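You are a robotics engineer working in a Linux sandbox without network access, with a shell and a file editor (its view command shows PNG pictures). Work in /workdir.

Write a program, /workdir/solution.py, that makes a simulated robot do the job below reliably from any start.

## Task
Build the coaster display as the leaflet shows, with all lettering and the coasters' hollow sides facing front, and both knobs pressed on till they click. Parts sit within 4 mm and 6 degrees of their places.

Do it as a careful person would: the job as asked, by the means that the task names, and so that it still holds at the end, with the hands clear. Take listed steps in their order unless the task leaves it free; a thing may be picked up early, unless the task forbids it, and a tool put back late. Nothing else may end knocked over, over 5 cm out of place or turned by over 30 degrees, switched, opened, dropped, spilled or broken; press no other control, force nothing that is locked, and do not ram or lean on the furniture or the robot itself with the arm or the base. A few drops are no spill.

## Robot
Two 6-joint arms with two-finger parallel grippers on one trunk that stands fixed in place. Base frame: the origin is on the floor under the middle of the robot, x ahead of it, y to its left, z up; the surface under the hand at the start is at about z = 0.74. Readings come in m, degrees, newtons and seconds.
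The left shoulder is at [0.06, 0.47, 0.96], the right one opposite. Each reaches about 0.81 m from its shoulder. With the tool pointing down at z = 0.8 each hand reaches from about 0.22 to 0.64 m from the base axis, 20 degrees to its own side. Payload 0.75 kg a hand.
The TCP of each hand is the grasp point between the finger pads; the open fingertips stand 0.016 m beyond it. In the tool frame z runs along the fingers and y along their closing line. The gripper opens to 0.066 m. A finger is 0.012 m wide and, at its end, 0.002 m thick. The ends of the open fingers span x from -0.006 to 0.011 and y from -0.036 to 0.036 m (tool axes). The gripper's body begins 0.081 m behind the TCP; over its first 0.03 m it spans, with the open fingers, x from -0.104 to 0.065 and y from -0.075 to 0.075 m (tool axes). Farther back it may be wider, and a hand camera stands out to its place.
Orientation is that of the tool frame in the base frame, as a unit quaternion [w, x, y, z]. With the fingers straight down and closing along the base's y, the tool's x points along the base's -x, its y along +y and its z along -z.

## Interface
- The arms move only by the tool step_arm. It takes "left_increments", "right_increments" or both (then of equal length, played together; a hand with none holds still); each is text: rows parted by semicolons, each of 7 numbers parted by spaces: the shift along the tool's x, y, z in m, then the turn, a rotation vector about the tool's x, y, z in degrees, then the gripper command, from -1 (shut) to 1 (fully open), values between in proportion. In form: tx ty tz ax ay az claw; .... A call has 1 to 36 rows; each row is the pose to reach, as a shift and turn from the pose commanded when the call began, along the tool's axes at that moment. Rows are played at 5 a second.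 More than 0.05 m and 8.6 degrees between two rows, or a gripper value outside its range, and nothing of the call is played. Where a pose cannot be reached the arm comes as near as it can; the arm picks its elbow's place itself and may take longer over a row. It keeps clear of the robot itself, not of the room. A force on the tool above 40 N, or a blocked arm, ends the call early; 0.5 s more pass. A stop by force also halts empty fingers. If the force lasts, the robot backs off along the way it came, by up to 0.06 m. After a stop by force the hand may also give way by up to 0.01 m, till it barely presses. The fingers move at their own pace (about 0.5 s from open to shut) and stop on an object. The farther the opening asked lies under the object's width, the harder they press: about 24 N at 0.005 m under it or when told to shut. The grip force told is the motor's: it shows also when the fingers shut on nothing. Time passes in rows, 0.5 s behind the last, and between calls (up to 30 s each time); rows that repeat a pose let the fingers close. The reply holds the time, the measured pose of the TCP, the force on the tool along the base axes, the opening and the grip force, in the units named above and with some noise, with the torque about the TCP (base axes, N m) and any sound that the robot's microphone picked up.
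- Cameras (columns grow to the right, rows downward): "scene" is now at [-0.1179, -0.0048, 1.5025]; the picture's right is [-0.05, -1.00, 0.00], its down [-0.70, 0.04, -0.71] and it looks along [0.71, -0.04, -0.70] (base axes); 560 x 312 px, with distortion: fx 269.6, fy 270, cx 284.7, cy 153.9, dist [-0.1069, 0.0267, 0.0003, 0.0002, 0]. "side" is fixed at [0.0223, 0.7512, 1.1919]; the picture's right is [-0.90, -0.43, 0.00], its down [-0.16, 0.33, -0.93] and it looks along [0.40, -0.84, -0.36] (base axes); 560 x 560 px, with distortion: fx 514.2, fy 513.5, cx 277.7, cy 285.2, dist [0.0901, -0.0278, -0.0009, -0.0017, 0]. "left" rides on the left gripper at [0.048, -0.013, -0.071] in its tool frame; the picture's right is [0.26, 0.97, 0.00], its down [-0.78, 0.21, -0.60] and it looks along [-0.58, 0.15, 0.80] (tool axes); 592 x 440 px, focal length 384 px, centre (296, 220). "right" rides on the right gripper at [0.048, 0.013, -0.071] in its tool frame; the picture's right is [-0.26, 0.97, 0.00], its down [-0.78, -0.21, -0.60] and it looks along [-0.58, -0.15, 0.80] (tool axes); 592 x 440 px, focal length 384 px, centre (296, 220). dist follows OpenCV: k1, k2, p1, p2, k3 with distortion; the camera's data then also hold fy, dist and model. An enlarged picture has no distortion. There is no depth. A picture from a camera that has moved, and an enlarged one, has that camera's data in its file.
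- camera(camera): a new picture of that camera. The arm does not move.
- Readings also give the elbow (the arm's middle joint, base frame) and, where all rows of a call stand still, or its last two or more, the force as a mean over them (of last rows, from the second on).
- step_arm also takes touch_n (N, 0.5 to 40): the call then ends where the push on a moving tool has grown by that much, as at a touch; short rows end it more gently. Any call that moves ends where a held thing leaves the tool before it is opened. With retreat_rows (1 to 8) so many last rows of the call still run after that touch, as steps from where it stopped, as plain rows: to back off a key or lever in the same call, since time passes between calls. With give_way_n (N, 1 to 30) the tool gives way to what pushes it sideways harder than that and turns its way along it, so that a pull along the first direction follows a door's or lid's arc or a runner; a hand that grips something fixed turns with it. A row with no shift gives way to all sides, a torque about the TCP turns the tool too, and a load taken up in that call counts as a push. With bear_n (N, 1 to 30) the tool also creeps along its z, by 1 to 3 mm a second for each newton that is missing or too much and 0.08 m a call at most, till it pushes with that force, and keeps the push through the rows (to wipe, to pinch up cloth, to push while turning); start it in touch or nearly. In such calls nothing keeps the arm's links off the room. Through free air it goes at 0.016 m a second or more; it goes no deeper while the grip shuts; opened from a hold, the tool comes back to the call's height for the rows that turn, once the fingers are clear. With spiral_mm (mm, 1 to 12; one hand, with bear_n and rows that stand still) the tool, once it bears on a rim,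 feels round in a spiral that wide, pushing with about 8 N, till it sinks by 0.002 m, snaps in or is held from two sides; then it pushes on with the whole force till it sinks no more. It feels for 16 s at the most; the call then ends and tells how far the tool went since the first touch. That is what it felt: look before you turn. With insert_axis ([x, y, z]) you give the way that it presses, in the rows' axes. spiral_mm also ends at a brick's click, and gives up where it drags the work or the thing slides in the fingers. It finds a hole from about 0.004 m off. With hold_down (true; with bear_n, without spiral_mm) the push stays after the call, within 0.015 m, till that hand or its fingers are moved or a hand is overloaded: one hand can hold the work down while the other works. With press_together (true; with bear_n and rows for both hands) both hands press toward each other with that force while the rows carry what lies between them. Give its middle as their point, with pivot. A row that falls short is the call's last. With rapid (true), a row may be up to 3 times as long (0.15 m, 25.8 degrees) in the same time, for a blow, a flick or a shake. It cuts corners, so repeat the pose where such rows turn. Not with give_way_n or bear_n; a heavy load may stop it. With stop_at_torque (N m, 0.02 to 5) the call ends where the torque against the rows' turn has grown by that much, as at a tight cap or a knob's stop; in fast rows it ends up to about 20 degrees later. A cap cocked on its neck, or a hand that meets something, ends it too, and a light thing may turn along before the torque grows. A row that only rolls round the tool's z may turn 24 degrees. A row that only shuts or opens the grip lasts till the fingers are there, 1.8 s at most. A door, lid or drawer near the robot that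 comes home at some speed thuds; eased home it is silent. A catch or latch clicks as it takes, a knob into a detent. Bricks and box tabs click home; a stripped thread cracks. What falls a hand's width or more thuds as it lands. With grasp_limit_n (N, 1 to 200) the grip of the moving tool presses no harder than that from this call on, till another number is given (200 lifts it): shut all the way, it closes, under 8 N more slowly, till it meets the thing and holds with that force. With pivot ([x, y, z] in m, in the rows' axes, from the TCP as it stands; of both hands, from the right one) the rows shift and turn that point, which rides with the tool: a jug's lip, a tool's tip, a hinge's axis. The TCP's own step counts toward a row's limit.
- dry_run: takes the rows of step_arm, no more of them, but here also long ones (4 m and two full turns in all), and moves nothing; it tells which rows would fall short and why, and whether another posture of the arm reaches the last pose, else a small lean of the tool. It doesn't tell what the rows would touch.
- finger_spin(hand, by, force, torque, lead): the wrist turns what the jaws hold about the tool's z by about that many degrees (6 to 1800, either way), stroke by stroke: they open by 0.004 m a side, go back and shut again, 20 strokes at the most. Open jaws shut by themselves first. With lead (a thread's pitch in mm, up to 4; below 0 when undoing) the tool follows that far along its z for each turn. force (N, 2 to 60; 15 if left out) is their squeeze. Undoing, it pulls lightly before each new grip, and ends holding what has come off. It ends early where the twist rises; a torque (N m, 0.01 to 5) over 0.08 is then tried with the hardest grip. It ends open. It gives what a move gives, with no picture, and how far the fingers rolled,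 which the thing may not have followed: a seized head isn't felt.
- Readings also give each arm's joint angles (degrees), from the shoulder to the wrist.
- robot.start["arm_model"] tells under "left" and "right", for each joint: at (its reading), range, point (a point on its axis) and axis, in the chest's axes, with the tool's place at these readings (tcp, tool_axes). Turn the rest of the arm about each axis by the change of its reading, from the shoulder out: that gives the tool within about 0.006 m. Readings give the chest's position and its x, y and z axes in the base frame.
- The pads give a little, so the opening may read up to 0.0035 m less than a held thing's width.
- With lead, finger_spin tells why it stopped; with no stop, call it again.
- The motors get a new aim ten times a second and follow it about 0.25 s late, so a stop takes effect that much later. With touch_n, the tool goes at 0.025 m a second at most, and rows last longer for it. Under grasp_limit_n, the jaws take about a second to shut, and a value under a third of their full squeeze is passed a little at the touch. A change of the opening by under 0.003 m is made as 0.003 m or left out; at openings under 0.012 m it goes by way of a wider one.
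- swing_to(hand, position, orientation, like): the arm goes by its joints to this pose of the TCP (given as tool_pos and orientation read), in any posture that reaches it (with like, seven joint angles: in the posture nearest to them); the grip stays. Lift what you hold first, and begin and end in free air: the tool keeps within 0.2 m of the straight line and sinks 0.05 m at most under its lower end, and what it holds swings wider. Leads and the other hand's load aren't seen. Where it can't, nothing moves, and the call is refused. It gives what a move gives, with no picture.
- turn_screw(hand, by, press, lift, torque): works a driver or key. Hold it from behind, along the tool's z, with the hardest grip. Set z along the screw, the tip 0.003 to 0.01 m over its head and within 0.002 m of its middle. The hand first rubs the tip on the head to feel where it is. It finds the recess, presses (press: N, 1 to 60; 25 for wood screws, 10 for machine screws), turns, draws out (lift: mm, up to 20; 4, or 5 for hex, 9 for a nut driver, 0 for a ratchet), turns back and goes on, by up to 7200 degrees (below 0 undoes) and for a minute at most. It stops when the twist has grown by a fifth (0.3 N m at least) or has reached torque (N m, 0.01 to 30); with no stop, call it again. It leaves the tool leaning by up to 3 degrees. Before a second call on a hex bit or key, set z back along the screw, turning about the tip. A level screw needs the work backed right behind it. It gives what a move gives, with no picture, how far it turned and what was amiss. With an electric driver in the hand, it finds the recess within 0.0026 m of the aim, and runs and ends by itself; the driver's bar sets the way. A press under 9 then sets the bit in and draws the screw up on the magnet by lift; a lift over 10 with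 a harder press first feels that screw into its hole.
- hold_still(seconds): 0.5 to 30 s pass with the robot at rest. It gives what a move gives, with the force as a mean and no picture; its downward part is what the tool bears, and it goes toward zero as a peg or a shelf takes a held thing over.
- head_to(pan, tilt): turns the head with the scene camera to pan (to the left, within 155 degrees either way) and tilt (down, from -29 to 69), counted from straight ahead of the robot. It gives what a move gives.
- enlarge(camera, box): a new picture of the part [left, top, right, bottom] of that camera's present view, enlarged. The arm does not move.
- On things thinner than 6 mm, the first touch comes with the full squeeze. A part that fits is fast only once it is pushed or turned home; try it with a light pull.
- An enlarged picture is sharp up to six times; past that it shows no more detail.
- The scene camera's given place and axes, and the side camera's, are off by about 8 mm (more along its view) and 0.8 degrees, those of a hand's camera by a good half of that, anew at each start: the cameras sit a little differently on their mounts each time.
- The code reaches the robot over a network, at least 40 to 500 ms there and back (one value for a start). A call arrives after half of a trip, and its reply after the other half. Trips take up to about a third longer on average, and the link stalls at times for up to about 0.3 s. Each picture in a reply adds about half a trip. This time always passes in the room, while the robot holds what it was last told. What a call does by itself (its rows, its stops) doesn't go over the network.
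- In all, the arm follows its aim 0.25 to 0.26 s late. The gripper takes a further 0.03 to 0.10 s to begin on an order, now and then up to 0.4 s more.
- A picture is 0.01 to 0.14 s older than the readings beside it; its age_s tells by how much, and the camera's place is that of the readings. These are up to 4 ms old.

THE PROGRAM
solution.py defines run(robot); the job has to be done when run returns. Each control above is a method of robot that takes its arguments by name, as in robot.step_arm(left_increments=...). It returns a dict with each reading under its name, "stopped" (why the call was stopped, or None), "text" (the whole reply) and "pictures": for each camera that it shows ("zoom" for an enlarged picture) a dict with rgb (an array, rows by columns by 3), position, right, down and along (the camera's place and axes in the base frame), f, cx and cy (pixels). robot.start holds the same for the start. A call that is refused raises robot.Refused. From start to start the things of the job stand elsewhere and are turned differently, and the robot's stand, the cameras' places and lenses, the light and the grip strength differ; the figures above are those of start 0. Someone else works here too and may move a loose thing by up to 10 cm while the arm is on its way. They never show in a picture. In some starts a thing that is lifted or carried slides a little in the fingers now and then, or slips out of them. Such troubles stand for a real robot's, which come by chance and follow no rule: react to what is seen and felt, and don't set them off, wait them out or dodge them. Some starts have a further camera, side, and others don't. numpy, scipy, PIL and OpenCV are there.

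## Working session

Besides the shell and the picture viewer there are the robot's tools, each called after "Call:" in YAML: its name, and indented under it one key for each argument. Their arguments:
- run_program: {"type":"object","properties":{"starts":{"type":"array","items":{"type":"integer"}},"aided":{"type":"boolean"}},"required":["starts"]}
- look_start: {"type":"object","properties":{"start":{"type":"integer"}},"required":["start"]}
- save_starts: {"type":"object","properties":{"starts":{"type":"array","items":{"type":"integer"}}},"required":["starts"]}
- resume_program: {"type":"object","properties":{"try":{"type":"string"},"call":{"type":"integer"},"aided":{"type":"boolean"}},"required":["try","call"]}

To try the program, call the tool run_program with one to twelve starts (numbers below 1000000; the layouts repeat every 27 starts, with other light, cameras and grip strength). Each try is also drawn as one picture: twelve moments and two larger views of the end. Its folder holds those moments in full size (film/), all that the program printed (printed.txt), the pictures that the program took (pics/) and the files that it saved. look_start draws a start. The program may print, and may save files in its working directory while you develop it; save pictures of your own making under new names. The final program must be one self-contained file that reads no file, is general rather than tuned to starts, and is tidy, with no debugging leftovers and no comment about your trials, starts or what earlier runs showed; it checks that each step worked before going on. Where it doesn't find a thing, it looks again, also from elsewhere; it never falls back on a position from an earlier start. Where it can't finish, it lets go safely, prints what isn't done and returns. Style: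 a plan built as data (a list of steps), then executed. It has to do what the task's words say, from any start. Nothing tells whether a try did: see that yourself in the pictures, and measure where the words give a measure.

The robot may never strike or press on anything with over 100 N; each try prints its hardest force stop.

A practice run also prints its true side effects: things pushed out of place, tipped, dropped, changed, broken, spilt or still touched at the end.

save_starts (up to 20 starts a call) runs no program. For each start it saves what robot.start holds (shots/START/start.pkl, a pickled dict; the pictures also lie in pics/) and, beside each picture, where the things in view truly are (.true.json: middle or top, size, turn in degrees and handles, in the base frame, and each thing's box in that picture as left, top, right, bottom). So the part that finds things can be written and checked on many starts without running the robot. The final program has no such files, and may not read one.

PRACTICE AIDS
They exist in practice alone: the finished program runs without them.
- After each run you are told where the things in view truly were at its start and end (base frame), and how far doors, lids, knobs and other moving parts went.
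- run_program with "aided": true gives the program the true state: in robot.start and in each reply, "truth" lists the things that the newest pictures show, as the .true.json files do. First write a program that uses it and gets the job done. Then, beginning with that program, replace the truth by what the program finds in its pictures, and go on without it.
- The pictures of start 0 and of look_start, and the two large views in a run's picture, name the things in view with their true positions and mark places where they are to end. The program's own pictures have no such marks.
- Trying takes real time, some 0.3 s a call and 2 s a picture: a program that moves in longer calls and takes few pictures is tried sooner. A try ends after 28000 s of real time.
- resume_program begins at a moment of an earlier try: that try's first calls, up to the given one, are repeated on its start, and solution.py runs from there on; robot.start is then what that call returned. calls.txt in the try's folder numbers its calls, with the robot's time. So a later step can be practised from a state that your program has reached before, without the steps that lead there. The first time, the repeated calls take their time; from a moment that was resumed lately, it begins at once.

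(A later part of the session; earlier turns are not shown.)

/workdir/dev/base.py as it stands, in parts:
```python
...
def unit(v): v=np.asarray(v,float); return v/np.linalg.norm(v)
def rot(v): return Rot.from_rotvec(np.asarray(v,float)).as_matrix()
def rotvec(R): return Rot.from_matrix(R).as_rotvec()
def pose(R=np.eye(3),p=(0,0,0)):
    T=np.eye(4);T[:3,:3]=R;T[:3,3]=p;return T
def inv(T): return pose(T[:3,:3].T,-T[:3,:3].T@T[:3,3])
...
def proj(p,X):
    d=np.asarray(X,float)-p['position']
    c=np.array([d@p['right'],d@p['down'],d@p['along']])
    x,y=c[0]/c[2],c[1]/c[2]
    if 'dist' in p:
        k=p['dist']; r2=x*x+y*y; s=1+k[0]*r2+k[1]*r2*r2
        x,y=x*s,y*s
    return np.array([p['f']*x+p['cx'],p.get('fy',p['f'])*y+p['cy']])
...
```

View /workdir/dev/a.png

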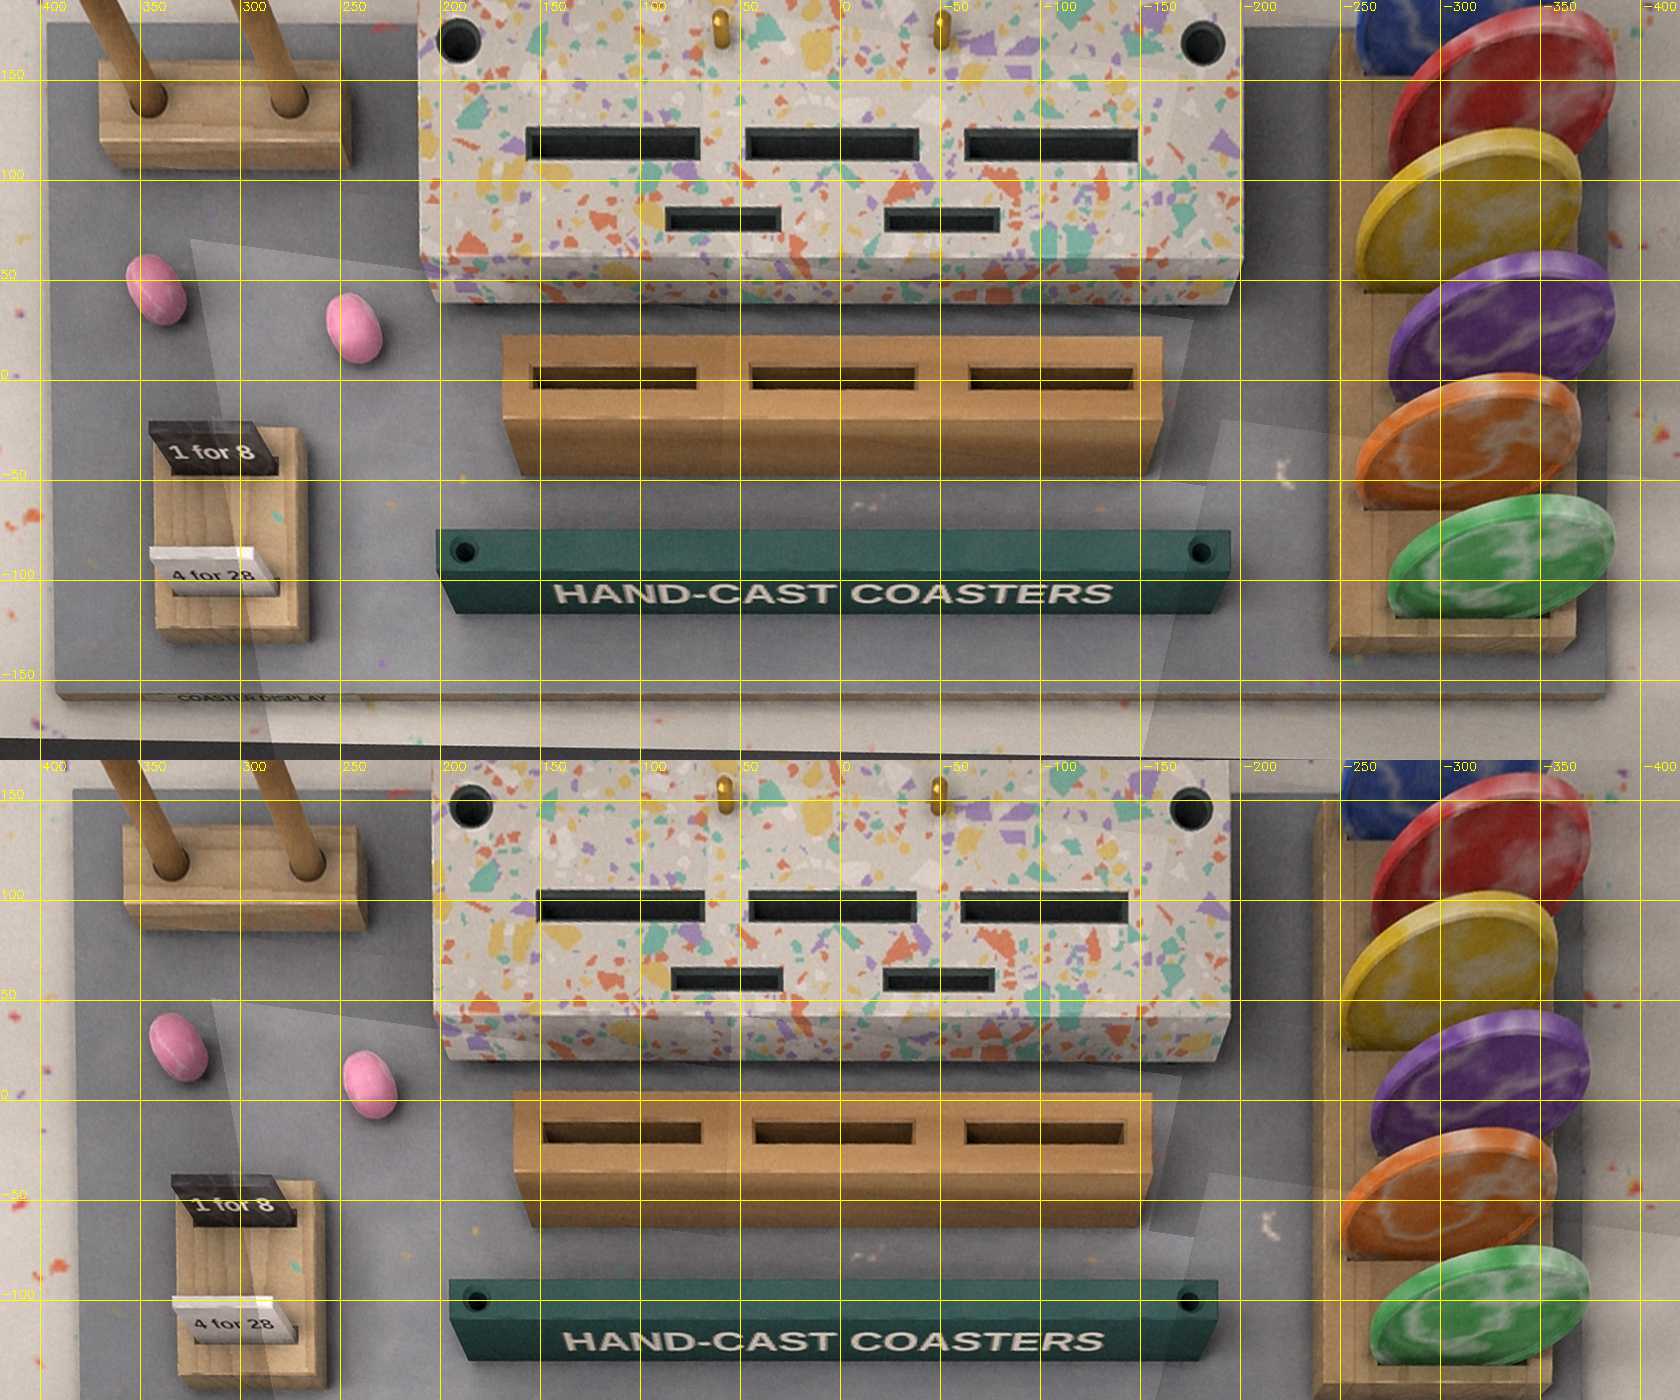

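```bash
cd /workdir; cat > dev/eng.py <<'E'
from base import *
from scipy.spatial import ConvexHull
from scipy.ndimage import gaussian_filter1d
def box(x,y,z): return np.array([[a,b,c] for a in x for b in y for c in z],float)
def ring(r,z,n=24,c=(0,0)):
    a=np.arange(n)*2*np.pi/n; r=r*2/(1+np.cos(np.pi/n))
    return np.column_stack([c[0]+r*np.cos(a),c[1]+r*np.sin(a),np.full(n,z)])
def lathe(prof,n=24,c=(0,0)): return np.vstack([ring(r,z,n,c) for r,z in prof])
def rectangle(cx,cy,lx,ly,z): return np.array([[cx-lx/2,cy-ly/2,z],[cx+lx/2,cy-ly/2,z],[cx+lx/2,cy+ly/2,z],[cx-lx/2,cy+ly/2,z]])
class Shape:
    def __init__(s,solids,marks=()):
        V=[];E=[];N1=[];N2=[];O=[];P=[];s.hulls=[];K=[];n0=0
        for paint,pts in solids:
            h=ConvexHull(pts); eq=h.equations
            c=pts.mean(0)
            s.hulls.append((np.unique(eq.round(6),axis=0),c,np.linalg.norm(pts-c,axis=1).max()))
            if paint is not None:
              for i,tri in enumerate(h.simplices):
                for k,j in enumerate(h.neighbors[i]):
                    if j>i and eq[i,:3]@eq[j,:3]<0.99999:
                        E.append(np.delete(tri,k)+n0);N1.append(eq[i,:3]);N2.append(eq[j,:3]);O.append(unit(eq[i,:3]+eq[j,:3]));P.append(paint);K.append(0)
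            V.append(pts);n0+=len(pts)
        for paint,pts in marks:
            n=len(pts); nz=unit(np.cross(pts[1]-pts[0],pts[2]-pts[1]))
            for i in range(n):
                E.append([n0+i,n0+(i+1)%n]);N1.append(nz);N2.append(nz);O.append(unit(np.cross(pts[(i+1)%n]-pts[i],nz)));P.append(paint);K.append(1)
            V.append(pts);n0+=n
        s.V=np.vstack(V);s.E=np.array(E).reshape(-1,2).astype(int);s.N1=np.array(N1);s.N2=np.array(N2);s.O=np.array(O);s.P=np.array(P);s.mark=np.array(K,bool)
def app(T,X): return X@T[:3,:3].T+T[:3,3]
class View:
    def __init__(s,p):
        s.rgb=p['rgb'];s.img=p['rgb'].astype('f4');s.f=p['f'];s.c=np.array([p['cx'],p['cy']])
        R=np.column_stack([p['right'],p['down'],p['along']]);u,_,v=np.linalg.svd(R)
        s.given=pose(u@v,p['position']);s.T=s.given.copy();s.H,s.W=s.rgb.shape[:2]
    def px(s,X):
        c=app(inv(s.T),X);z=np.maximum(c[...,2:],1e-3);return s.f*c[...,:2]/z+s.c-s.off,z[...,0]
    off=0.5
    def at(s,U,img=None):
        return cv2.remap(s.img if img is None else img,U[...,0].astype('f4'),U[...,1].astype('f4'),cv2.INTER_LINEAR,borderMode=cv2.BORDER_REPLICATE)
def hidden(eye,X,bodies,skin=0.0004):
    out=np.zeros(len(X),bool)
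    for sh,T in bodies:
        Ti=inv(T);e=app(Ti,eye);D=app(Ti,X)-e;DD=(D*D).sum(1)
        for eq,c,r in sh.hulls:
            t=np.clip(D@(c-e)/DD,0,1)
            k=np.flatnonzero((((e+t[:,None]*D-c)**2).sum(1)<r*r)&~out)
            if not len(k): continue
            a=eq[:,:3]@e+eq[:,3]+skin;b=D[k]@eq[:,:3].T
            with np.errstate(divide='ignore',invalid='ignore'): t=-a/b
            t0=np.where(b<0,t,0).max(1);t1=np.where(b>0,t,1).min(1)
            out[k]|=np.maximum(t0,0)<np.minimum(t1,1)
    return out
def samples(v,sh,T,bodies,gap=5,crease=False):
    eye=app(inv(T),v.T[:3,3]);A=sh.V[sh.E[:,0]];B=sh.V[sh.E[:,1]]
    to=eye-(A+B)/2; to/=np.linalg.norm(to,axis=1,keepdims=True)
    c1=(sh.N1*to).sum(1);c2=(sh.N2*to).sum(1)
    sil=(c1>0)!=(c2>0)
    cr=(c1>0.1)&(c2>0.1)&((sh.N1*sh.N2).sum(1)<0.5)&crease
    k=np.flatnonzero(sil|cr|(sh.mark&(c1>0.2)))
    mid=app(T,(A[k]+B[k])/2); z=np.maximum(np.linalg.norm(mid-v.T[:3,3],axis=1),0.05)
    L=np.linalg.norm(np.cross(B[k]-A[k],to[k]),axis=1)*v.f/z/gap
    n=np.diff(np.round(np.r_[0,np.cumsum(np.minimum(L,300))])).astype(int)
    e=np.repeat(k,n);t=(np.arange(n.sum())-np.repeat(np.cumsum(n)-n,n)+.5)/np.repeat(n,n)
    X=A[e]+t[:,None]*(B[e]-A[e]);W=app(T,X);U,z=v.px(W)
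    ok=(z>0.02)&(U>3).all(1)&(U<[v.W-4,v.H-4]).all(1)
    e,t,X,W,U=e[ok],t[ok],X[ok],W[ok],U[ok]
    ok=~hidden(v.T[:3,3],W,bodies)
    e,t,X,W,U=e[ok],t[ok],X[ok],W[ok],U[ok]
    d=B[e]-A[e];d/=np.linalg.norm(d,axis=1,keepdims=True)
    tg=v.px(app(T,X+1e-4*d))[0]-U;N=tg[:,::-1]*[1,-1];N/=np.linalg.norm(N,axis=1,keepdims=True)+1e-12
    N*=np.sign(((v.px(app(T,X+1e-4*sh.O[e]))[0]-U)*N).sum(1)+1e-12)[:,None]
    return dict(e=e,t=t,X=X,U=U,N=N,paint=sh.P[e],crease=cr[e])
def search(v,S,reach):
    """profiles -> strength along the normal"""
    s=np.arange(-reach-4,reach+4.01,0.5);N=S['N'];Tn=N[:,::-1]*[1,-1]
    P=sum(v.at(S['U'][:,None]+s[None,:,None]*N[:,None]+o*Tn[:,None]) for o in (-1.2,0,1.2))/3
    G=gaussian_filter1d(P,1.6,axis=1,order=1)*2
    m=np.linalg.norm(G,axis=2)
    V=P.max(2)
    dark=S['paint']=='dark'
    g=gaussian_filter1d(V,1.6,axis=1,order=1)*2
    ins=np.roll(V,5,1);out=np.roll(V,-5,1)
    m[dark]=(np.maximum(g,0)*1.7*(ins<0.55*out))[dark]
    return s[8:-8],m[:,8:-8]
def pick(s,m,sig,thr=3):
    pk=(m[:,1:-1]>m[:,:-2])&(m[:,1:-1]>=m[:,2:])&(m[:,1:-1]>thr)
    sc=pk*np.sqrt(m[:,1:-1])*np.exp(-.5*(s[1:-1]/sig)**2)
    j=sc.argmax(1)+1;i=np.arange(len(m));ok=sc.max(1)>0
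    a,b,c=m[i,j-1],m[i,j],m[i,j+1]
    return s[j]+0.25*(a-c)/np.minimum(a-2*b+c,-1e-6),b,ok
def grad(v,W,N):
    c=app(inv(v.T),W);z=c[:,2:]
    g=np.column_stack([N*v.f/z,-(N*c[:,:2]).sum(1,keepdims=True)*v.f/z**2])
    return g@v.T[:3,:3].T
def nudge(T,d): return pose(rot(d[3:])@T[:3,:3],T[:3,3]+d[:3])
def draw(v,items,bodies,sc=2,crease=True):
    im=cv2.resize(v.rgb[...,::-1],None,fx=sc,fy=sc,interpolation=cv2.INTER_CUBIC)
    for sh,T in items:
        if not len(sh.E): continue
        for u in samples(v,sh,T,bodies,4,crease)['U']:
            cv2.circle(im,tuple(np.round(((u+.5)*sc-.5)*8).astype(int)),5,(255,255,0),-1,cv2.LINE_AA,3)
    return im
E
cat > dev/cad.py <<'E'
from eng import *
D=dict(pt=.030,hx=.04,hy=.18,hr=.011,sx=-.009,sy=.106,sw=.016,sl=.084,tx=-.045,ty=.053,tw=.012,tl=.056,px=.04,py=.053,pr=.004,ph=.014,
 rw=.04,rh=.045,rsw=.012,rsl=.080,rsy=.106,gl=.388,gw=.02,gh=.04,ghy=.18,ghr=.0045,
 cx0=-.155,cx1=.155,cy0=-.372,cy1=-.252,ch=.018,sx0=.095,sx1=.135,sy0=.245,sy1=.365,sh=.02,tx0=-.145,tx1=-.045,ty0=.268,ty1=.342,th=.016,
 bx=.17,by=.4,bt=.009,pw=.065,pl=.2,rl=.16,cr=.05,ct=.005,postr=.008,posth=.15,tipr=.0035,tl2=.025,tw2=.003,th2=.021,kr=.0125,kh=.0135,kb=.008)
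def shapes(d):
    class O:pass
    o=O();o.__dict__.update(d);S={}
    S['plinth']=Shape([('any',box([-o.pw,o.pw],[-o.pl,o.pl],[-o.pt,0]))]+[('any',lathe([(o.pr,0),(o.pr,o.ph-.002),(o.pr-.002,o.ph)],16,(o.px,s*o.py))) for s in(1,-1)],
       [('dark',ring(o.hr,0,24,(o.hx,s*o.hy))) for s in(1,-1)]+[('dark',rectangle(o.sx,s*o.sy,o.sw,o.sl,0)) for s in(1,0,-1)]+[('dark',rectangle(o.tx,s*o.ty,o.tw,o.tl,0)) for s in(1,-1)])
    S['riser']=Shape([('any',box([-o.rw/2,o.rw/2],[-o.rl,o.rl],[0,o.rh]))],[('dark',rectangle(0,s*o.rsy,o.rsw,o.rsl,o.rh-0.002)) for s in(1,0,-1)][:0])
    S['sign']=Shape([('any',box([-o.gw/2,o.gw/2],[-o.gl/2,o.gl/2],[0,o.gh]))])
    S['board']=Shape([('any',box([-o.bx,o.bx],[-o.by,o.by],[-o.bt,0])),('any',box([o.cx0,o.cx1],[o.cy0,o.cy1],[0,o.ch])),('any',box([o.sx0,o.sx1],[o.sy0,o.sy1],[0,o.sh])),('any',box([o.tx0,o.tx1],[o.ty0,o.ty1],[0,o.th]))])
    S['coaster']=Shape([('any',lathe([(o.cr,-o.ct),(o.cr,o.ct)],48)[:,[2,0,1]])])
    S['post']=Shape([('any',lathe([(o.postr,0),(o.postr,o.posth)])),('any',lathe([(o.tipr,o.posth),(o.tipr,.202),(.002,.204)],16))])
    S['tile']=Shape([('any',box([-o.tw2,o.tw2],[-o.tl2,o.tl2],[-o.th2,o.th2]))])
    S['knob']=Shape([('any',lathe([(o.kr*np.sin(a)+1e-4,o.kh*(1+np.cos(a))) for a in np.linspace(0.1,2.6,10)]))])
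    return S
E
cat > dev/ba0.py <<'E'
import sys; sys.path.insert(0,'dev')
from cad import *
run=sys.argv[1]
L=pickle.load(open(run+'/log.pkl','rb'))
S=shapes(D)
tr=L[0][2]['truth']
def P(t,z): return pose(rot([0,0,np.radians(t['yaw']+90)]),[*t['centre'][:2],z])
PL=P([t for t in tr if 'plinth' in t['name']][0],0.791)
def coarse(v,items,bodies,R=50):
    Ss=[samples(v,sh,T,bodies,4) for sh,T in items]
    U=np.vstack([s['U'][s['paint']=='dark'] for s in Ss]);N=np.vstack([s['N'][s['paint']=='dark'] for s in Ss])
    V=np.log(cv2.GaussianBlur(v.img.max(2),(0,0),1.5)+20);gx=cv2.Sobel(V,-1,1,0);gy=cv2.Sobel(V,-1,0,1)
    sh=np.stack(np.meshgrid(np.arange(-R,R+1,1.5),np.arange(-R,R+1,1.5)),-1).reshape(-1,2)
    best=None
    for a in np.radians([-4,-2,0,2,4]):
        Rm=np.array([[np.cos(a),-np.sin(a)],[np.sin(a),np.cos(a)]])
        Q=((U-v.c)@Rm.T+v.c)[None]+sh[:,None]
        sc=np.clip(v.at(Q,gx)*N[:,0]+v.at(Q,gy)*N[:,1],-1.5,1.5).mean(1)
        if best is None or sc.max()>best[0]: best=(sc.max(),sh[sc.argmax()],a)
    d=best[1]
    v.T=v.T@pose(rot([d[1]/v.f,-d[0]/v.f,-best[2]]))
    return best
def fitcam(v,items,bodies,only=None):
    for reach,sig in [(12,8),(8,5),(5,3),(4,2),(3,1.5),(3,1.5)]:
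        J=[];r=[]
        for sh,T in items:
            s=samples(v,sh,T,bodies)
            if len(s['U'])==0: continue
            d,m,ok=pick(*search(v,s,reach),sig)
            if only: ok&=s['paint']==only
            W=app(T,s['X']);g=grad(v,W,s['N'])
            J.append(-np.hstack([g,np.cross(W-v.T[:3,3],g)])[ok]);r.append(d[ok])
        J=np.vstack(J);r=np.concatenate(r);x=np.zeros(6)
        for it in range(6):
            w=1/(1+((r-J@x)/(sig/3))**2)
            x=np.linalg.solve(J.T@(J*w[:,None])+np.diag([1e4]*3+[1e3]*3),J.T@(w*r))
        v.T=nudge(v.T,x)
    return len(r),np.median(abs(r))
out=[];ims=[]
for l in L:
    if l[0]=='camera' and l[1]['camera']!='scene':
        h=l[1]['camera'];v=View(l[2]['pictures'][h]);it=[(S['plinth'],PL)]
        b=coarse(v,it,it);n=fitcam(v,it,it,'dark')
        E=inv(v.given)@v.T
        print(h,b,n,(v.T[:3,3]-v.given[:3,3])*1000,np.degrees(rotvec(v.T[:3,:3]@v.given[:3,:3].T)))
        out.append((h,v.T,v.given,l[4],l[3][h]));ims.append(draw(v,it,it,1))
pickle.dump(out,open(run+'/fit0.pkl','wb'))
for k,n in enumerate('ab'):
    I=ims[k*22:k*22+22]; I+=[I[0]*0]*(24-len(I))
    cv2.imwrite(f'dev/{n}.png',cv2.resize(np.vstack([np.hstack(I[i*6:i*6+6]) for i in range(4)]),None,fx=.56,fy=.56,interpolation=cv2.INTER_AREA))
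E
time python3 dev/ba0.py runs/005_start2
```

```text
left (np.float64(1.172246307392183), array([ 8.5, -6.5]), np.float64(-0.03490658503988659)) (196, np.float64(0.10926936939358711)) [ -3.8113 -14.8915 -10.2107] [ 2.8549 -1.8919 -2.4887]
left (np.float64(0.6679472867952285), array([23.5,  2.5]), np.float64(-0.03490658503988659)) (94, np.float64(0.10016724467277527)) [ 2.5581 -6.5467 -5.6257] [ 2.4422 -1.9743 -2.091 ]
left (np.float64(0.7753229106295421), array([-12.5,  -2. ]), np.float64(-0.03490658503988659)) (111, np.float64(0.12164632230997086)) [ -0.3634  -5.1763 -12.6989] [ 2.4835 -2.0948 -2.0872]
left (np.float64(1.208248941173988), array([13.,  4.]), np.float64(-0.03490658503988659)) (163, np.float64(0.09761358797550201)) [-2.0972 -9.4446 -9.1012] [ 2.3509 -2.8743 -2.4075]
left (np.float64(0.9076232443940438), array([20.5, -3.5]), np.float64(-0.06981317007977318)) (148, np.float64(0.15027762949466705)) [ 4.7092 -4.1115 -9.5009] [ 1.6492 -2.7898 -3.1387]
left (np.float64(1.2353091127321316), array([-12.5,  -2. ]), np.float64(-0.06981317007977318)) (144, np.float64(0.15074963122606277)) [ -3.8282  -9.1893 -13.3248] [ 2.7945 -1.815  -2.7845]
left (np.float64(0.8890873142070768), array([ -2., -14.]), np.float64(-0.03490658503988659)) (185, np.float64(0.08615640550851822)) [  2.8887  -2.0822 -11.4093] [ 1.9638 -2.5855 -1.9307]
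left (np.float64(0.5938474914289188), array([-9.5,  4. ]), np.float64(-0.06981317007977318)) (78, np.float64(0.09402848780155182)) [ 2.4829 -1.7829 -8.8215] [ 1.8774 -2.8638 -2.1422]
left (np.float64(1.0078767668630102), array([-18.5,   7. ]), np.float64(-0.06981317007977318)) (195, np.float64(0.11482401937246323)) [ 5.0833 -6.0643 -2.377 ] [ 1.8077 -2.2032 -2.3919]
left (np.float64(1.1001557111181914), array([ 14.5, -11. ]), np.float64(-0.03490658503988659)) (157, np.float64(0.14633946120738983)) [ -3.1509 -16.2703  -8.8285] [ 3.0845 -1.4559 -2.5535]
left (np.float64(1.0492514743229475), array([ -5., -20.]), np.float64(-0.03490658503988659)) (150, np.float64(0.14840847998857498)) [ 7.1753 -1.1937 -5.6999] [ 1.3076 -2.6791 -1.989 ]
left (np.float64(0.9746149836637336), array([-5., -5.]), np.float64(-0.06981317007977318)) (124, np.float64(0.16920043528079987)) [  8.132  -12.0452   0.6797] [ 1.8874 -2.8425 -2.8271]
left (np.float64(1.3731054652738541), array([ 8.5, -2. ]), np.float64(-0.06981317007977318)) (133, np.float64(0.15437614917755127)) [ -1.235   -8.2327 -12.1498] [ 2.5905 -2.8381 -2.511 ]
left (np.float64(0.5919198019695563), array([-3.5, 14.5]), np.float64(-0.06981317007977318)) (136, np.float64(0.13056082278490067)) [  1.6583 -13.5093  -2.5665] [ 2.0639 -2.4433 -2.9077]
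left (np.float64(0.7215147032240867), array([ -6.5, -12.5]), np.float64(-0.03490658503988659)) (128, np.float64(0.10676796734333038)) [ 4.299  -2.2615 -9.8192] [ 1.9707 -2.6823 -1.9788]
left (np.float64(1.1740189137098271), array([-17. ,  -0.5]), np.float64(-0.06981317007977318)) (228, np.float64(0.10489468649029732)) [ 6.338  -5.1725 -2.7025] [ 1.7902 -2.3063 -2.162 ]
left (np.float64(1.0641932023079892), array([ 10. , -15.5]), np.float64(-0.03490658503988659)) (189, np.float64(0.13468314707279205)) [ 5.7224 -1.5464 -8.4945] [ 1.7863 -2.5711 -2.4786]
left (np.float64(1.167542070079806), array([-3.5, 16. ]), np.float64(-0.03490658503988659)) (163, np.float64(0.1297086477279663)) [ 4.3317 -7.2741 -3.7932] [ 2.4976 -2.0359 -1.7301]
left (np.float64(1.2410990059011364), array([13., -2.]), np.float64(-0.03490658503988659)) (182, np.float64(0.10020561888813972)) [ -2.1431  -5.8781 -12.2997] [ 2.2438 -2.7891 -2.3446]
left (np.float64(0.5291795858909639), array([-14. ,   5.5]), np.float64(-0.06981317007977318)) (92, np.float64(0.30509090423583984)) [  6.8933 -16.2042  -4.5431] [ 3.6662 -1.9366 -2.1034]
left (np.float64(1.0395342204787954), array([ -6.5, -23. ]), np.float64(-0.06981317007977318)) (166, np.float64(0.15283721685409546)) [  8.8666 -12.6357   0.8411] [ 1.437  -2.1367 -3.456 ]
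left (np.float64(1.122873356770644), array([-17.,  -8.]), np.float64(-0.03490658503988659)) (206, np.float64(0.11218738555908203)) [ 6.3776 -2.804  -2.6288] [ 1.4329 -2.3678 -1.8275]
right (np.float64(0.8092441267831202), array([ -9.5, -11. ]), np.float64(-0.03490658503988659)) (158, np.float64(0.1294059455394745)) [ 5.6616  5.0267 -6.6477] [ 1.3913 -0.8086 -1.0505]
right (np.float64(0.47306047081080776), array([ -2., -11.]), np.float64(-0.03490658503988659)) (57, np.float64(0.1654137223958969)) [ -5.9104  -2.6384 -14.1904] [ 2.8113 -1.8486 -0.4618]
right (np.float64(0.9260608165012042), array([ 4., -2.]), np.float64(0.0)) (137, np.float64(0.22383232414722443)) [-1.469   5.6674 -4.164 ] [ 0.5426 -0.378  -0.9296]
right (np.float64(1.2114281323908722), array([ 1., -5.]), np.float64(0.0)) (195, np.float64(0.2651088684797287)) [  0.521    1.4111 -11.031 ] [ 1.2017 -0.4052 -0.1921]
right (np.float64(0.6947177435136194), array([1., 4.]), np.float64(0.0)) (125, np.float64(0.19853773713111877)) [ 1.2096 -3.1155 -7.5665] [ 1.1215 -0.7708 -0.122 ]
right (np.float64(1.0703942428632478), array([-5. , -9.5]), np.float64(-0.03490658503988659)) (153, np.float64(0.27902738749980927)) [ 4.9354  6.5976 -4.1558] [ 0.3198 -0.2818 -1.6872]
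right (np.float64(1.095983724319678), array([-9.5, -6.5]), np.float64(-0.03490658503988659)) (201, np.float64(0.21325212717056274)) [ 6.572   4.4002 -5.9188] [ 1.2813 -0.8072 -1.1539]
right (np.float64(0.590814834161), array([ -3.5, -14. ]), np.float64(-0.03490658503988659)) (86, np.float64(0.18864068388938904)) [ 0.4554  4.3438 -9.228 ] [ 1.8837 -0.5124 -0.3306]
right (np.float64(0.9512241459608002), array([-2., -8.]), np.float64(0.0)) (124, np.float64(0.26595159620046616)) [ -7.0513   7.7486 -13.0447] [ 1.1684 -1.6318 -0.5331]
right (np.float64(1.0116936246052988), array([-6.5, -9.5]), np.float64(-0.03490658503988659)) (173, np.float64(0.22717367112636566)) [ 3.803   5.953  -6.3843] [ 0.6022 -0.7312 -1.5896]
right (np.float64(0.8692296037387058), array([ -3.5, -14. ]), np.float64(0.0)) (113, np.float64(0.252012699842453)) [ 6.8883  5.2044 -2.7389] [ 0.0386  0.1401 -1.5263]
right (np.float64(0.92532261240061), array([-2., -5.]), np.float64(-0.03490658503988659)) (201, np.float64(0.23033340275287628)) [ 3.781   4.2297 -8.8125] [ 1.3902 -0.0458 -0.1499]
right (np.float64(1.2073153554364762), array([-3.5, 10. ]), np.float64(-0.03490658503988659)) (144, np.float64(0.27963052690029144)) [-0.2669 -0.1276 -4.9621] [-0.4742  0.118  -1.7249]
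right (np.float64(0.4210295121723326), array([  5.5, -12.5]), np.float64(-0.03490658503988659)) (69, np.float64(0.11621085554361343)) [ -8.0568   6.8377 -12.0887] [ 0.2083 -2.6483 -0.8946]
right (np.float64(1.0730590797230566), array([-6.5, -3.5]), np.float64(-0.03490658503988659)) (211, np.float64(0.2698005437850952)) [ 4.1309  4.0499 -9.3771] [ 1.4319  0.1341 -0.0455]
right (np.float64(1.183146476790092), array([-3.5, -9.5]), np.float64(0.0)) (158, np.float64(0.27268560975790024)) [ 2.5988  7.5228 -5.0075] [ 1.1845 -0.4547 -1.0099]
right (np.float64(0.8465383608729617), array([-9.5, -5. ]), np.float64(-0.03490658503988659)) (112, np.float64(0.15343086421489716)) [ 6.59    3.254  -5.5017] [ 1.137  -1.0678 -1.3062]
right (np.float64(0.661950519467807), array([ -2., -11.]), np.float64(0.0)) (115, np.float64(0.2029193490743637)) [-1.9359  7.4438 -8.1321] [ 0.9696 -0.919  -0.9084]
right (np.float64(1.26490942595198), array([-6.5, -8. ]), np.float64(-0.03490658503988659)) (163, np.float64(0.29517534375190735)) [ 6.522   2.2849 -5.7477] [ 0.3503 -0.4047 -1.8251]
right (np.float64(0.5534146475798245), array([-11. ,  -9.5]), np.float64(-0.03490658503988659)) (89, np.float64(0.2845856845378876)) [ 5.1934  3.2948 -8.5963] [ 2.0877 -0.524   0.0353]
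right (np.float64(1.3222451117145113), array([-8.,  4.]), np.float64(-0.03490658503988659)) (140, np.float64(0.26709599792957306)) [ 5.2853  0.1665 -5.774 ] [ 1.6863 -1.2997 -0.6238]
right (np.float64(1.2259831119355125), array([2.5, 2.5]), np.float64(0.0)) (195, np.float64(0.24993835389614105)) [ 1.1374 -3.1021 -7.8045] [ 1.194  -0.4733 -0.0767]
real	0m6.016s
user	0m6.552s
sys	0m0.519s
```

View /workdir/dev/a.png

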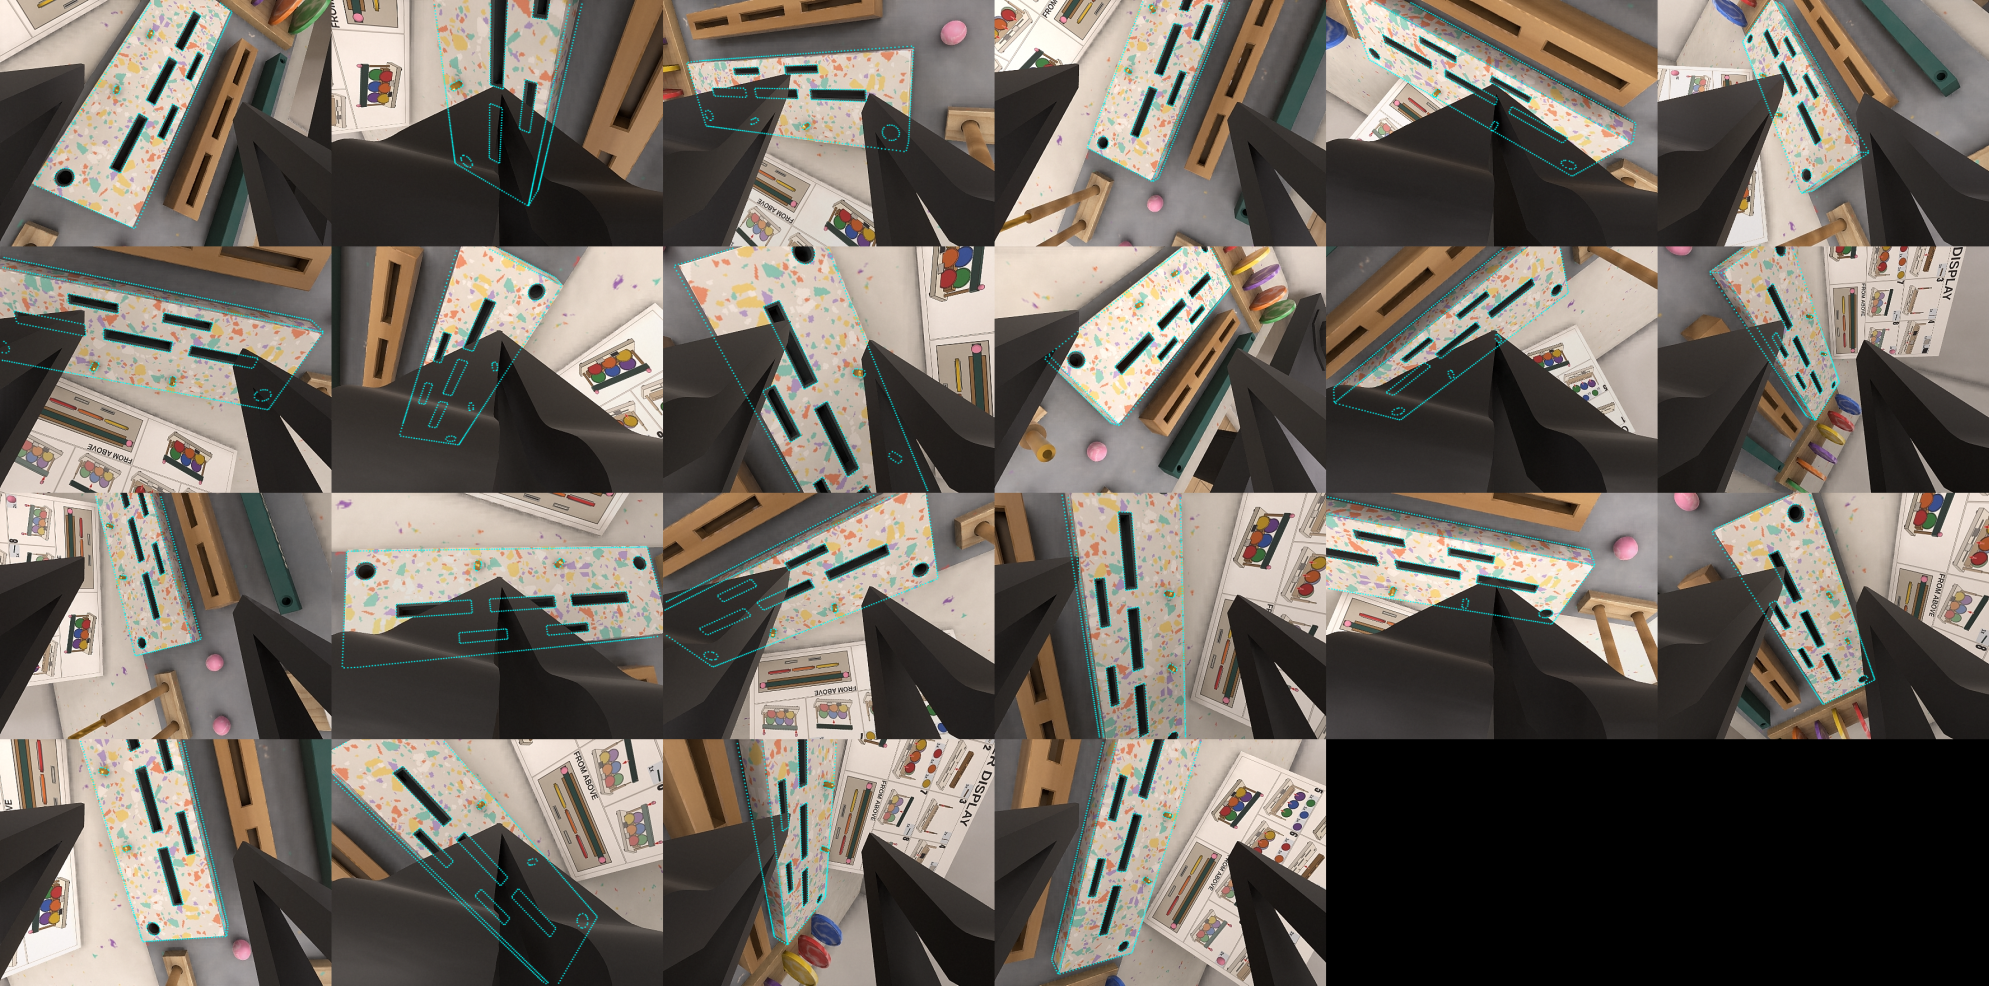

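```bash
cd /workdir; cat > dev/ba1.py <<'E'
import sys; sys.path.insert(0,'dev')
from cad import *
run=sys.argv[1]
L=pickle.load(open(run+'/log.pkl','rb'))
F=pickle.load(open(run+'/fit0.pkl','rb'))
tr=L[0][2]['truth']
def P(t,z=None): return pose(rot([0,0,np.radians(t['yaw']+90)]),[*t['centre'][:2],t['centre'][2] if z is None else z])
B=[]
for t in tr:
    for key,name,z in (('plinth','plinth',.791),('riser','riser',.749),('header','sign',.749),('board','board',.749),('display coaster','coaster',None),('sign post','post',.75),('tile','tile',None),('knob','knob',.749)):
        if key in t['name']: B.append([name,P(t,z)]);break
views=[];cams=[]
k=0
for l in L:
    if l[0]=='camera' and l[1]['camera']!='scene':
        v=View(l[2]['pictures'][l[1]['camera']]);v.T=F[k][1];v.cam=k;k+=1;views.append(v);cams.append(v.T)
        dk=(cv2.GaussianBlur(v.img.max(2),(0,0),1)<85).astype('u1');dk=cv2.morphologyEx(dk,cv2.MORPH_OPEN,np.ones((3,3)))
        n,lab=cv2.connectedComponents(dk);keep=np.unique(np.r_[lab[-1],lab[220:,0],lab[220:,-1]]);v.mask=cv2.dilate((np.isin(lab,keep[keep>0])).astype('u1'),np.ones((9,9))).astype('f4')
Z=[View(l[2]['pictures']['zoom']) for l in L if l[0]=='enlarge'][:17]
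Tz=nudge(Z[0].T,np.array([-.021,-.004,0,0,0,0]));cams.append(Tz)
for v in Z: v.cam=k;v.T=Tz;v.mask=np.zeros((v.H,v.W),'f4');views.append(v)
fixed={'pl','gl','rl'}
keys=[k for k in D if k not in fixed]
nc=len(cams);nb=len(B);n=6*nc+6*nb+len(keys)
for step,(reach,sig) in enumerate([(12,8),(12,8),(10,6),(8,5),(8,4),(6,3),(5,3),(4,2),(3,1.5),(3,1.5),(3,1.5)]):
    S=shapes(D);dV={}
    for k in keys:
        S2=shapes({**D,k:D[k]+1e-5})
        for nm in S:
            d=(S2[nm].V-S[nm].V)/1e-5
            if abs(d).max()>0: dV.setdefault(nm,{})[k]=d
    bodies=[(S[nm],T) for nm,T in B];blocks=[]
    for v in views:
        v.T=cams[v.cam]
        for b,(nm,T) in enumerate(B):
            sh=S[nm];s=samples(v,sh,T,bodies,crease=step>3)
            if len(s['U'])==0: continue
            d,m,ok=pick(*search(v,s,reach),sig)
            ok&=v.at(s['U'][None],v.mask)[0]<.5
            W=app(T,s['X']);g=grad(v,W,s['N'])
            J=[-np.hstack([g,np.cross(W-v.T[:3,3],g)]),np.hstack([g,np.cross(W-T[:3,3],g)])];idx=[*range(6*v.cam,6*v.cam+6),*range(6*nc+6*b,6*nc+6*b+6)]
            for k,dv in dV.get(nm,{}).items():
                dx=dv[sh.E[s['e'],0]]*(1-s['t'][:,None])+dv[sh.E[s['e'],1]]*s['t'][:,None]
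                J.append(((dx@T[:3,:3].T)*g).sum(1)[:,None]);idx.append(6*nc+6*nb+keys.index(k))
            blocks.append((np.hstack(J)[ok],d[ok],np.array(idx),np.where(s['crease'],.2,np.where(s['paint']=='dark',3,1))[ok]))
    x=np.zeros(n);pr=np.r_[np.tile([1e4]*3+[1e3]*3,nc),np.tile([1e5]*3+[1e3]*3,nb),np.full(len(keys),1e5)]
    for b,(nm,T) in enumerate(B):
        o=6*nc+6*b
        if nm=='board': pr[o:o+6]=1e14
        if nm in('riser','sign','knob'): pr[o+2:o+5]=1e14
        if nm=='plinth': pr[o+3:o+5]=1e14
    for it in range(5):
        H=np.diag(pr);g=np.zeros(n);rs=[]
        for J,r,idx,w0 in blocks:
            e=r-J@x[idx];w=w0/(1+(e/(sig/3))**2);rs.append(e)
            H[np.ix_(idx,idx)]+=J.T@(J*w[:,None]);g[idx]+=J.T@(w*r)
        x=np.linalg.solve(H,g)
    cams=[nudge(T,x[6*i:6*i+6]) for i,T in enumerate(cams)]
    for b in range(nb): B[b][1]=nudge(B[b][1],x[6*nc+6*b:6*nc+6*b+6])
    for i,k in enumerate(keys): D[k]+=x[6*nc+6*nb+i]
    print(step,np.median(abs(np.concatenate(rs))))
print({k:round(float(v*1000),2) for k,v in D.items()})
Tb=[T for nm,T in B if nm=='board'][0]
for nm,T in B:
    E=inv(Tb)@T;print(nm,E[:3,3]*1000,np.degrees(rotvec(E[:3,:3])))
print('scene',(cams[-1][:3,3]-Z[0].given[:3,3])*1000,np.degrees(rotvec(cams[-1][:3,:3]@Z[0].given[:3,:3].T)))
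pickle.dump([(f[0],T,*f[2:]) for f,T in zip(F,cams)],open(run+'/fit1.pkl','wb'))
S=shapes(D);bodies=[(S[nm],T) for nm,T in B]
for v in views: v.T=cams[v.cam]
I=[draw(Z[i],bodies,bodies,1.7) for i in (0,3,8,11,16,5)]
cv2.imwrite('dev/a.png',np.vstack([np.hstack(I[i*2:i*2+2]) for i in range(3)]))
E
time python3 dev/ba1.py runs/005_start2
```

```text
0 0.21440063297356926
1 0.20152961901615796
2 0.17659864391374186
3 0.16458765611516837
4 0.20326724946817798
5 0.19001322869829051
6 0.18733683840670767
7 0.18074584568655028
8 0.17655482702609826
9 0.17577899725349408
10 0.17579337201472653
{'pt': 30.69, 'hx': 37.69, 'hy': 180.24, 'hr': 10.74, 'sx': -11.26, 'sy': 106.18, 'sw': 15.6, 'sl': 84.18, 'tx': -47.31, 'ty': 53.11, 'tw': 11.84, 'tl': 56.19, 'px': 37.67, 'py': 53.08, 'pr': 3.89, 'ph': 13.95, 'rw': 39.84, 'rh': 43.75, 'rsw': 12.0, 'rsl': 80.0, 'rsy': 106.0, 'gl': 388.0, 'gw': 19.92, 'gh': 39.03, 'ghy': 180.0, 'ghr': 4.5, 'cx0': -149.49, 'cx1': 151.23, 'cy0': -375.65, 'cy1': -255.31, 'ch': 16.2, 'sx0': 95.83, 'sx1': 135.9, 'sy0': 245.5, 'sy1': 365.63, 'sh': 16.46, 'tx0': -144.43, 'tx1': -45.63, 'ty0': 269.4, 'ty1': 340.67, 'th': 16.5, 'bx': 169.66, 'by': 399.65, 'bt': 8.62, 'pw': 64.62, 'pl': 200.0, 'rl': 160.0, 'cr': 49.54, 'ct': 4.57, 'postr': 7.85, 'posth': 153.94, 'tipr': 3.91, 'tl2': 24.99, 'tw2': 2.97, 'th2': 20.24, 'kr': 12.77, 'kh': 13.58, 'kb': 8.0}
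plinth [85.2531  0.1439 41.3621] [ 0.      0.     -0.0019]
riser [-39.3969   0.1975   0.    ] [-0.      0.      0.0206]
coaster [ -26.0885 -320.4546   49.9584] [-0.1988 -0.0443  0.0871]
coaster [ 136.0555 -304.5399   49.7032] [2.2921 0.3389 0.514 ]
coaster [-134.2858 -320.3617   50.1913] [ 0.7045 -0.1483  0.0593]
coaster [  27.8523 -304.3357   50.1406] [-4.7102 -0.067   0.0659]
coaster [ -80.2313 -304.3884   50.338 ] [ 2.9872 -0.2946  0.0656]
coaster [  81.9599 -320.3632   50.32  ] [ 0.3613 -0.1909  0.16  ]
post [115.373  340.2582   0.4977] [-0.0865  0.224  -2.4561]
post [115.3076 270.2368   0.2431] [-0.1102  0.3395 -6.8335]
sign [-119.469    -0.0284    0.    ] [-0.      0.      0.0075]
tile [-64.5485 305.2166  24.7276] [ 0.3665 -0.3212  0.3341]
tile [-124.5112  305.2341   24.5448] [-0.0858  0.0708  0.0111]
knob [ 23.5023 338.8073   0.    ] [-0.      0.     -0.1888]
knob [  6.5328 241.2361  -0.    ] [ -0.       0.     -74.7123]
board [0. 0. 0.] [0. 0. 0.]
scene [-12.76     5.8493  10.365 ] [-0.5478  0.8723 -0.2608]
real	0m23.331s
user	0m23.268s
sys	0m0.264s
```

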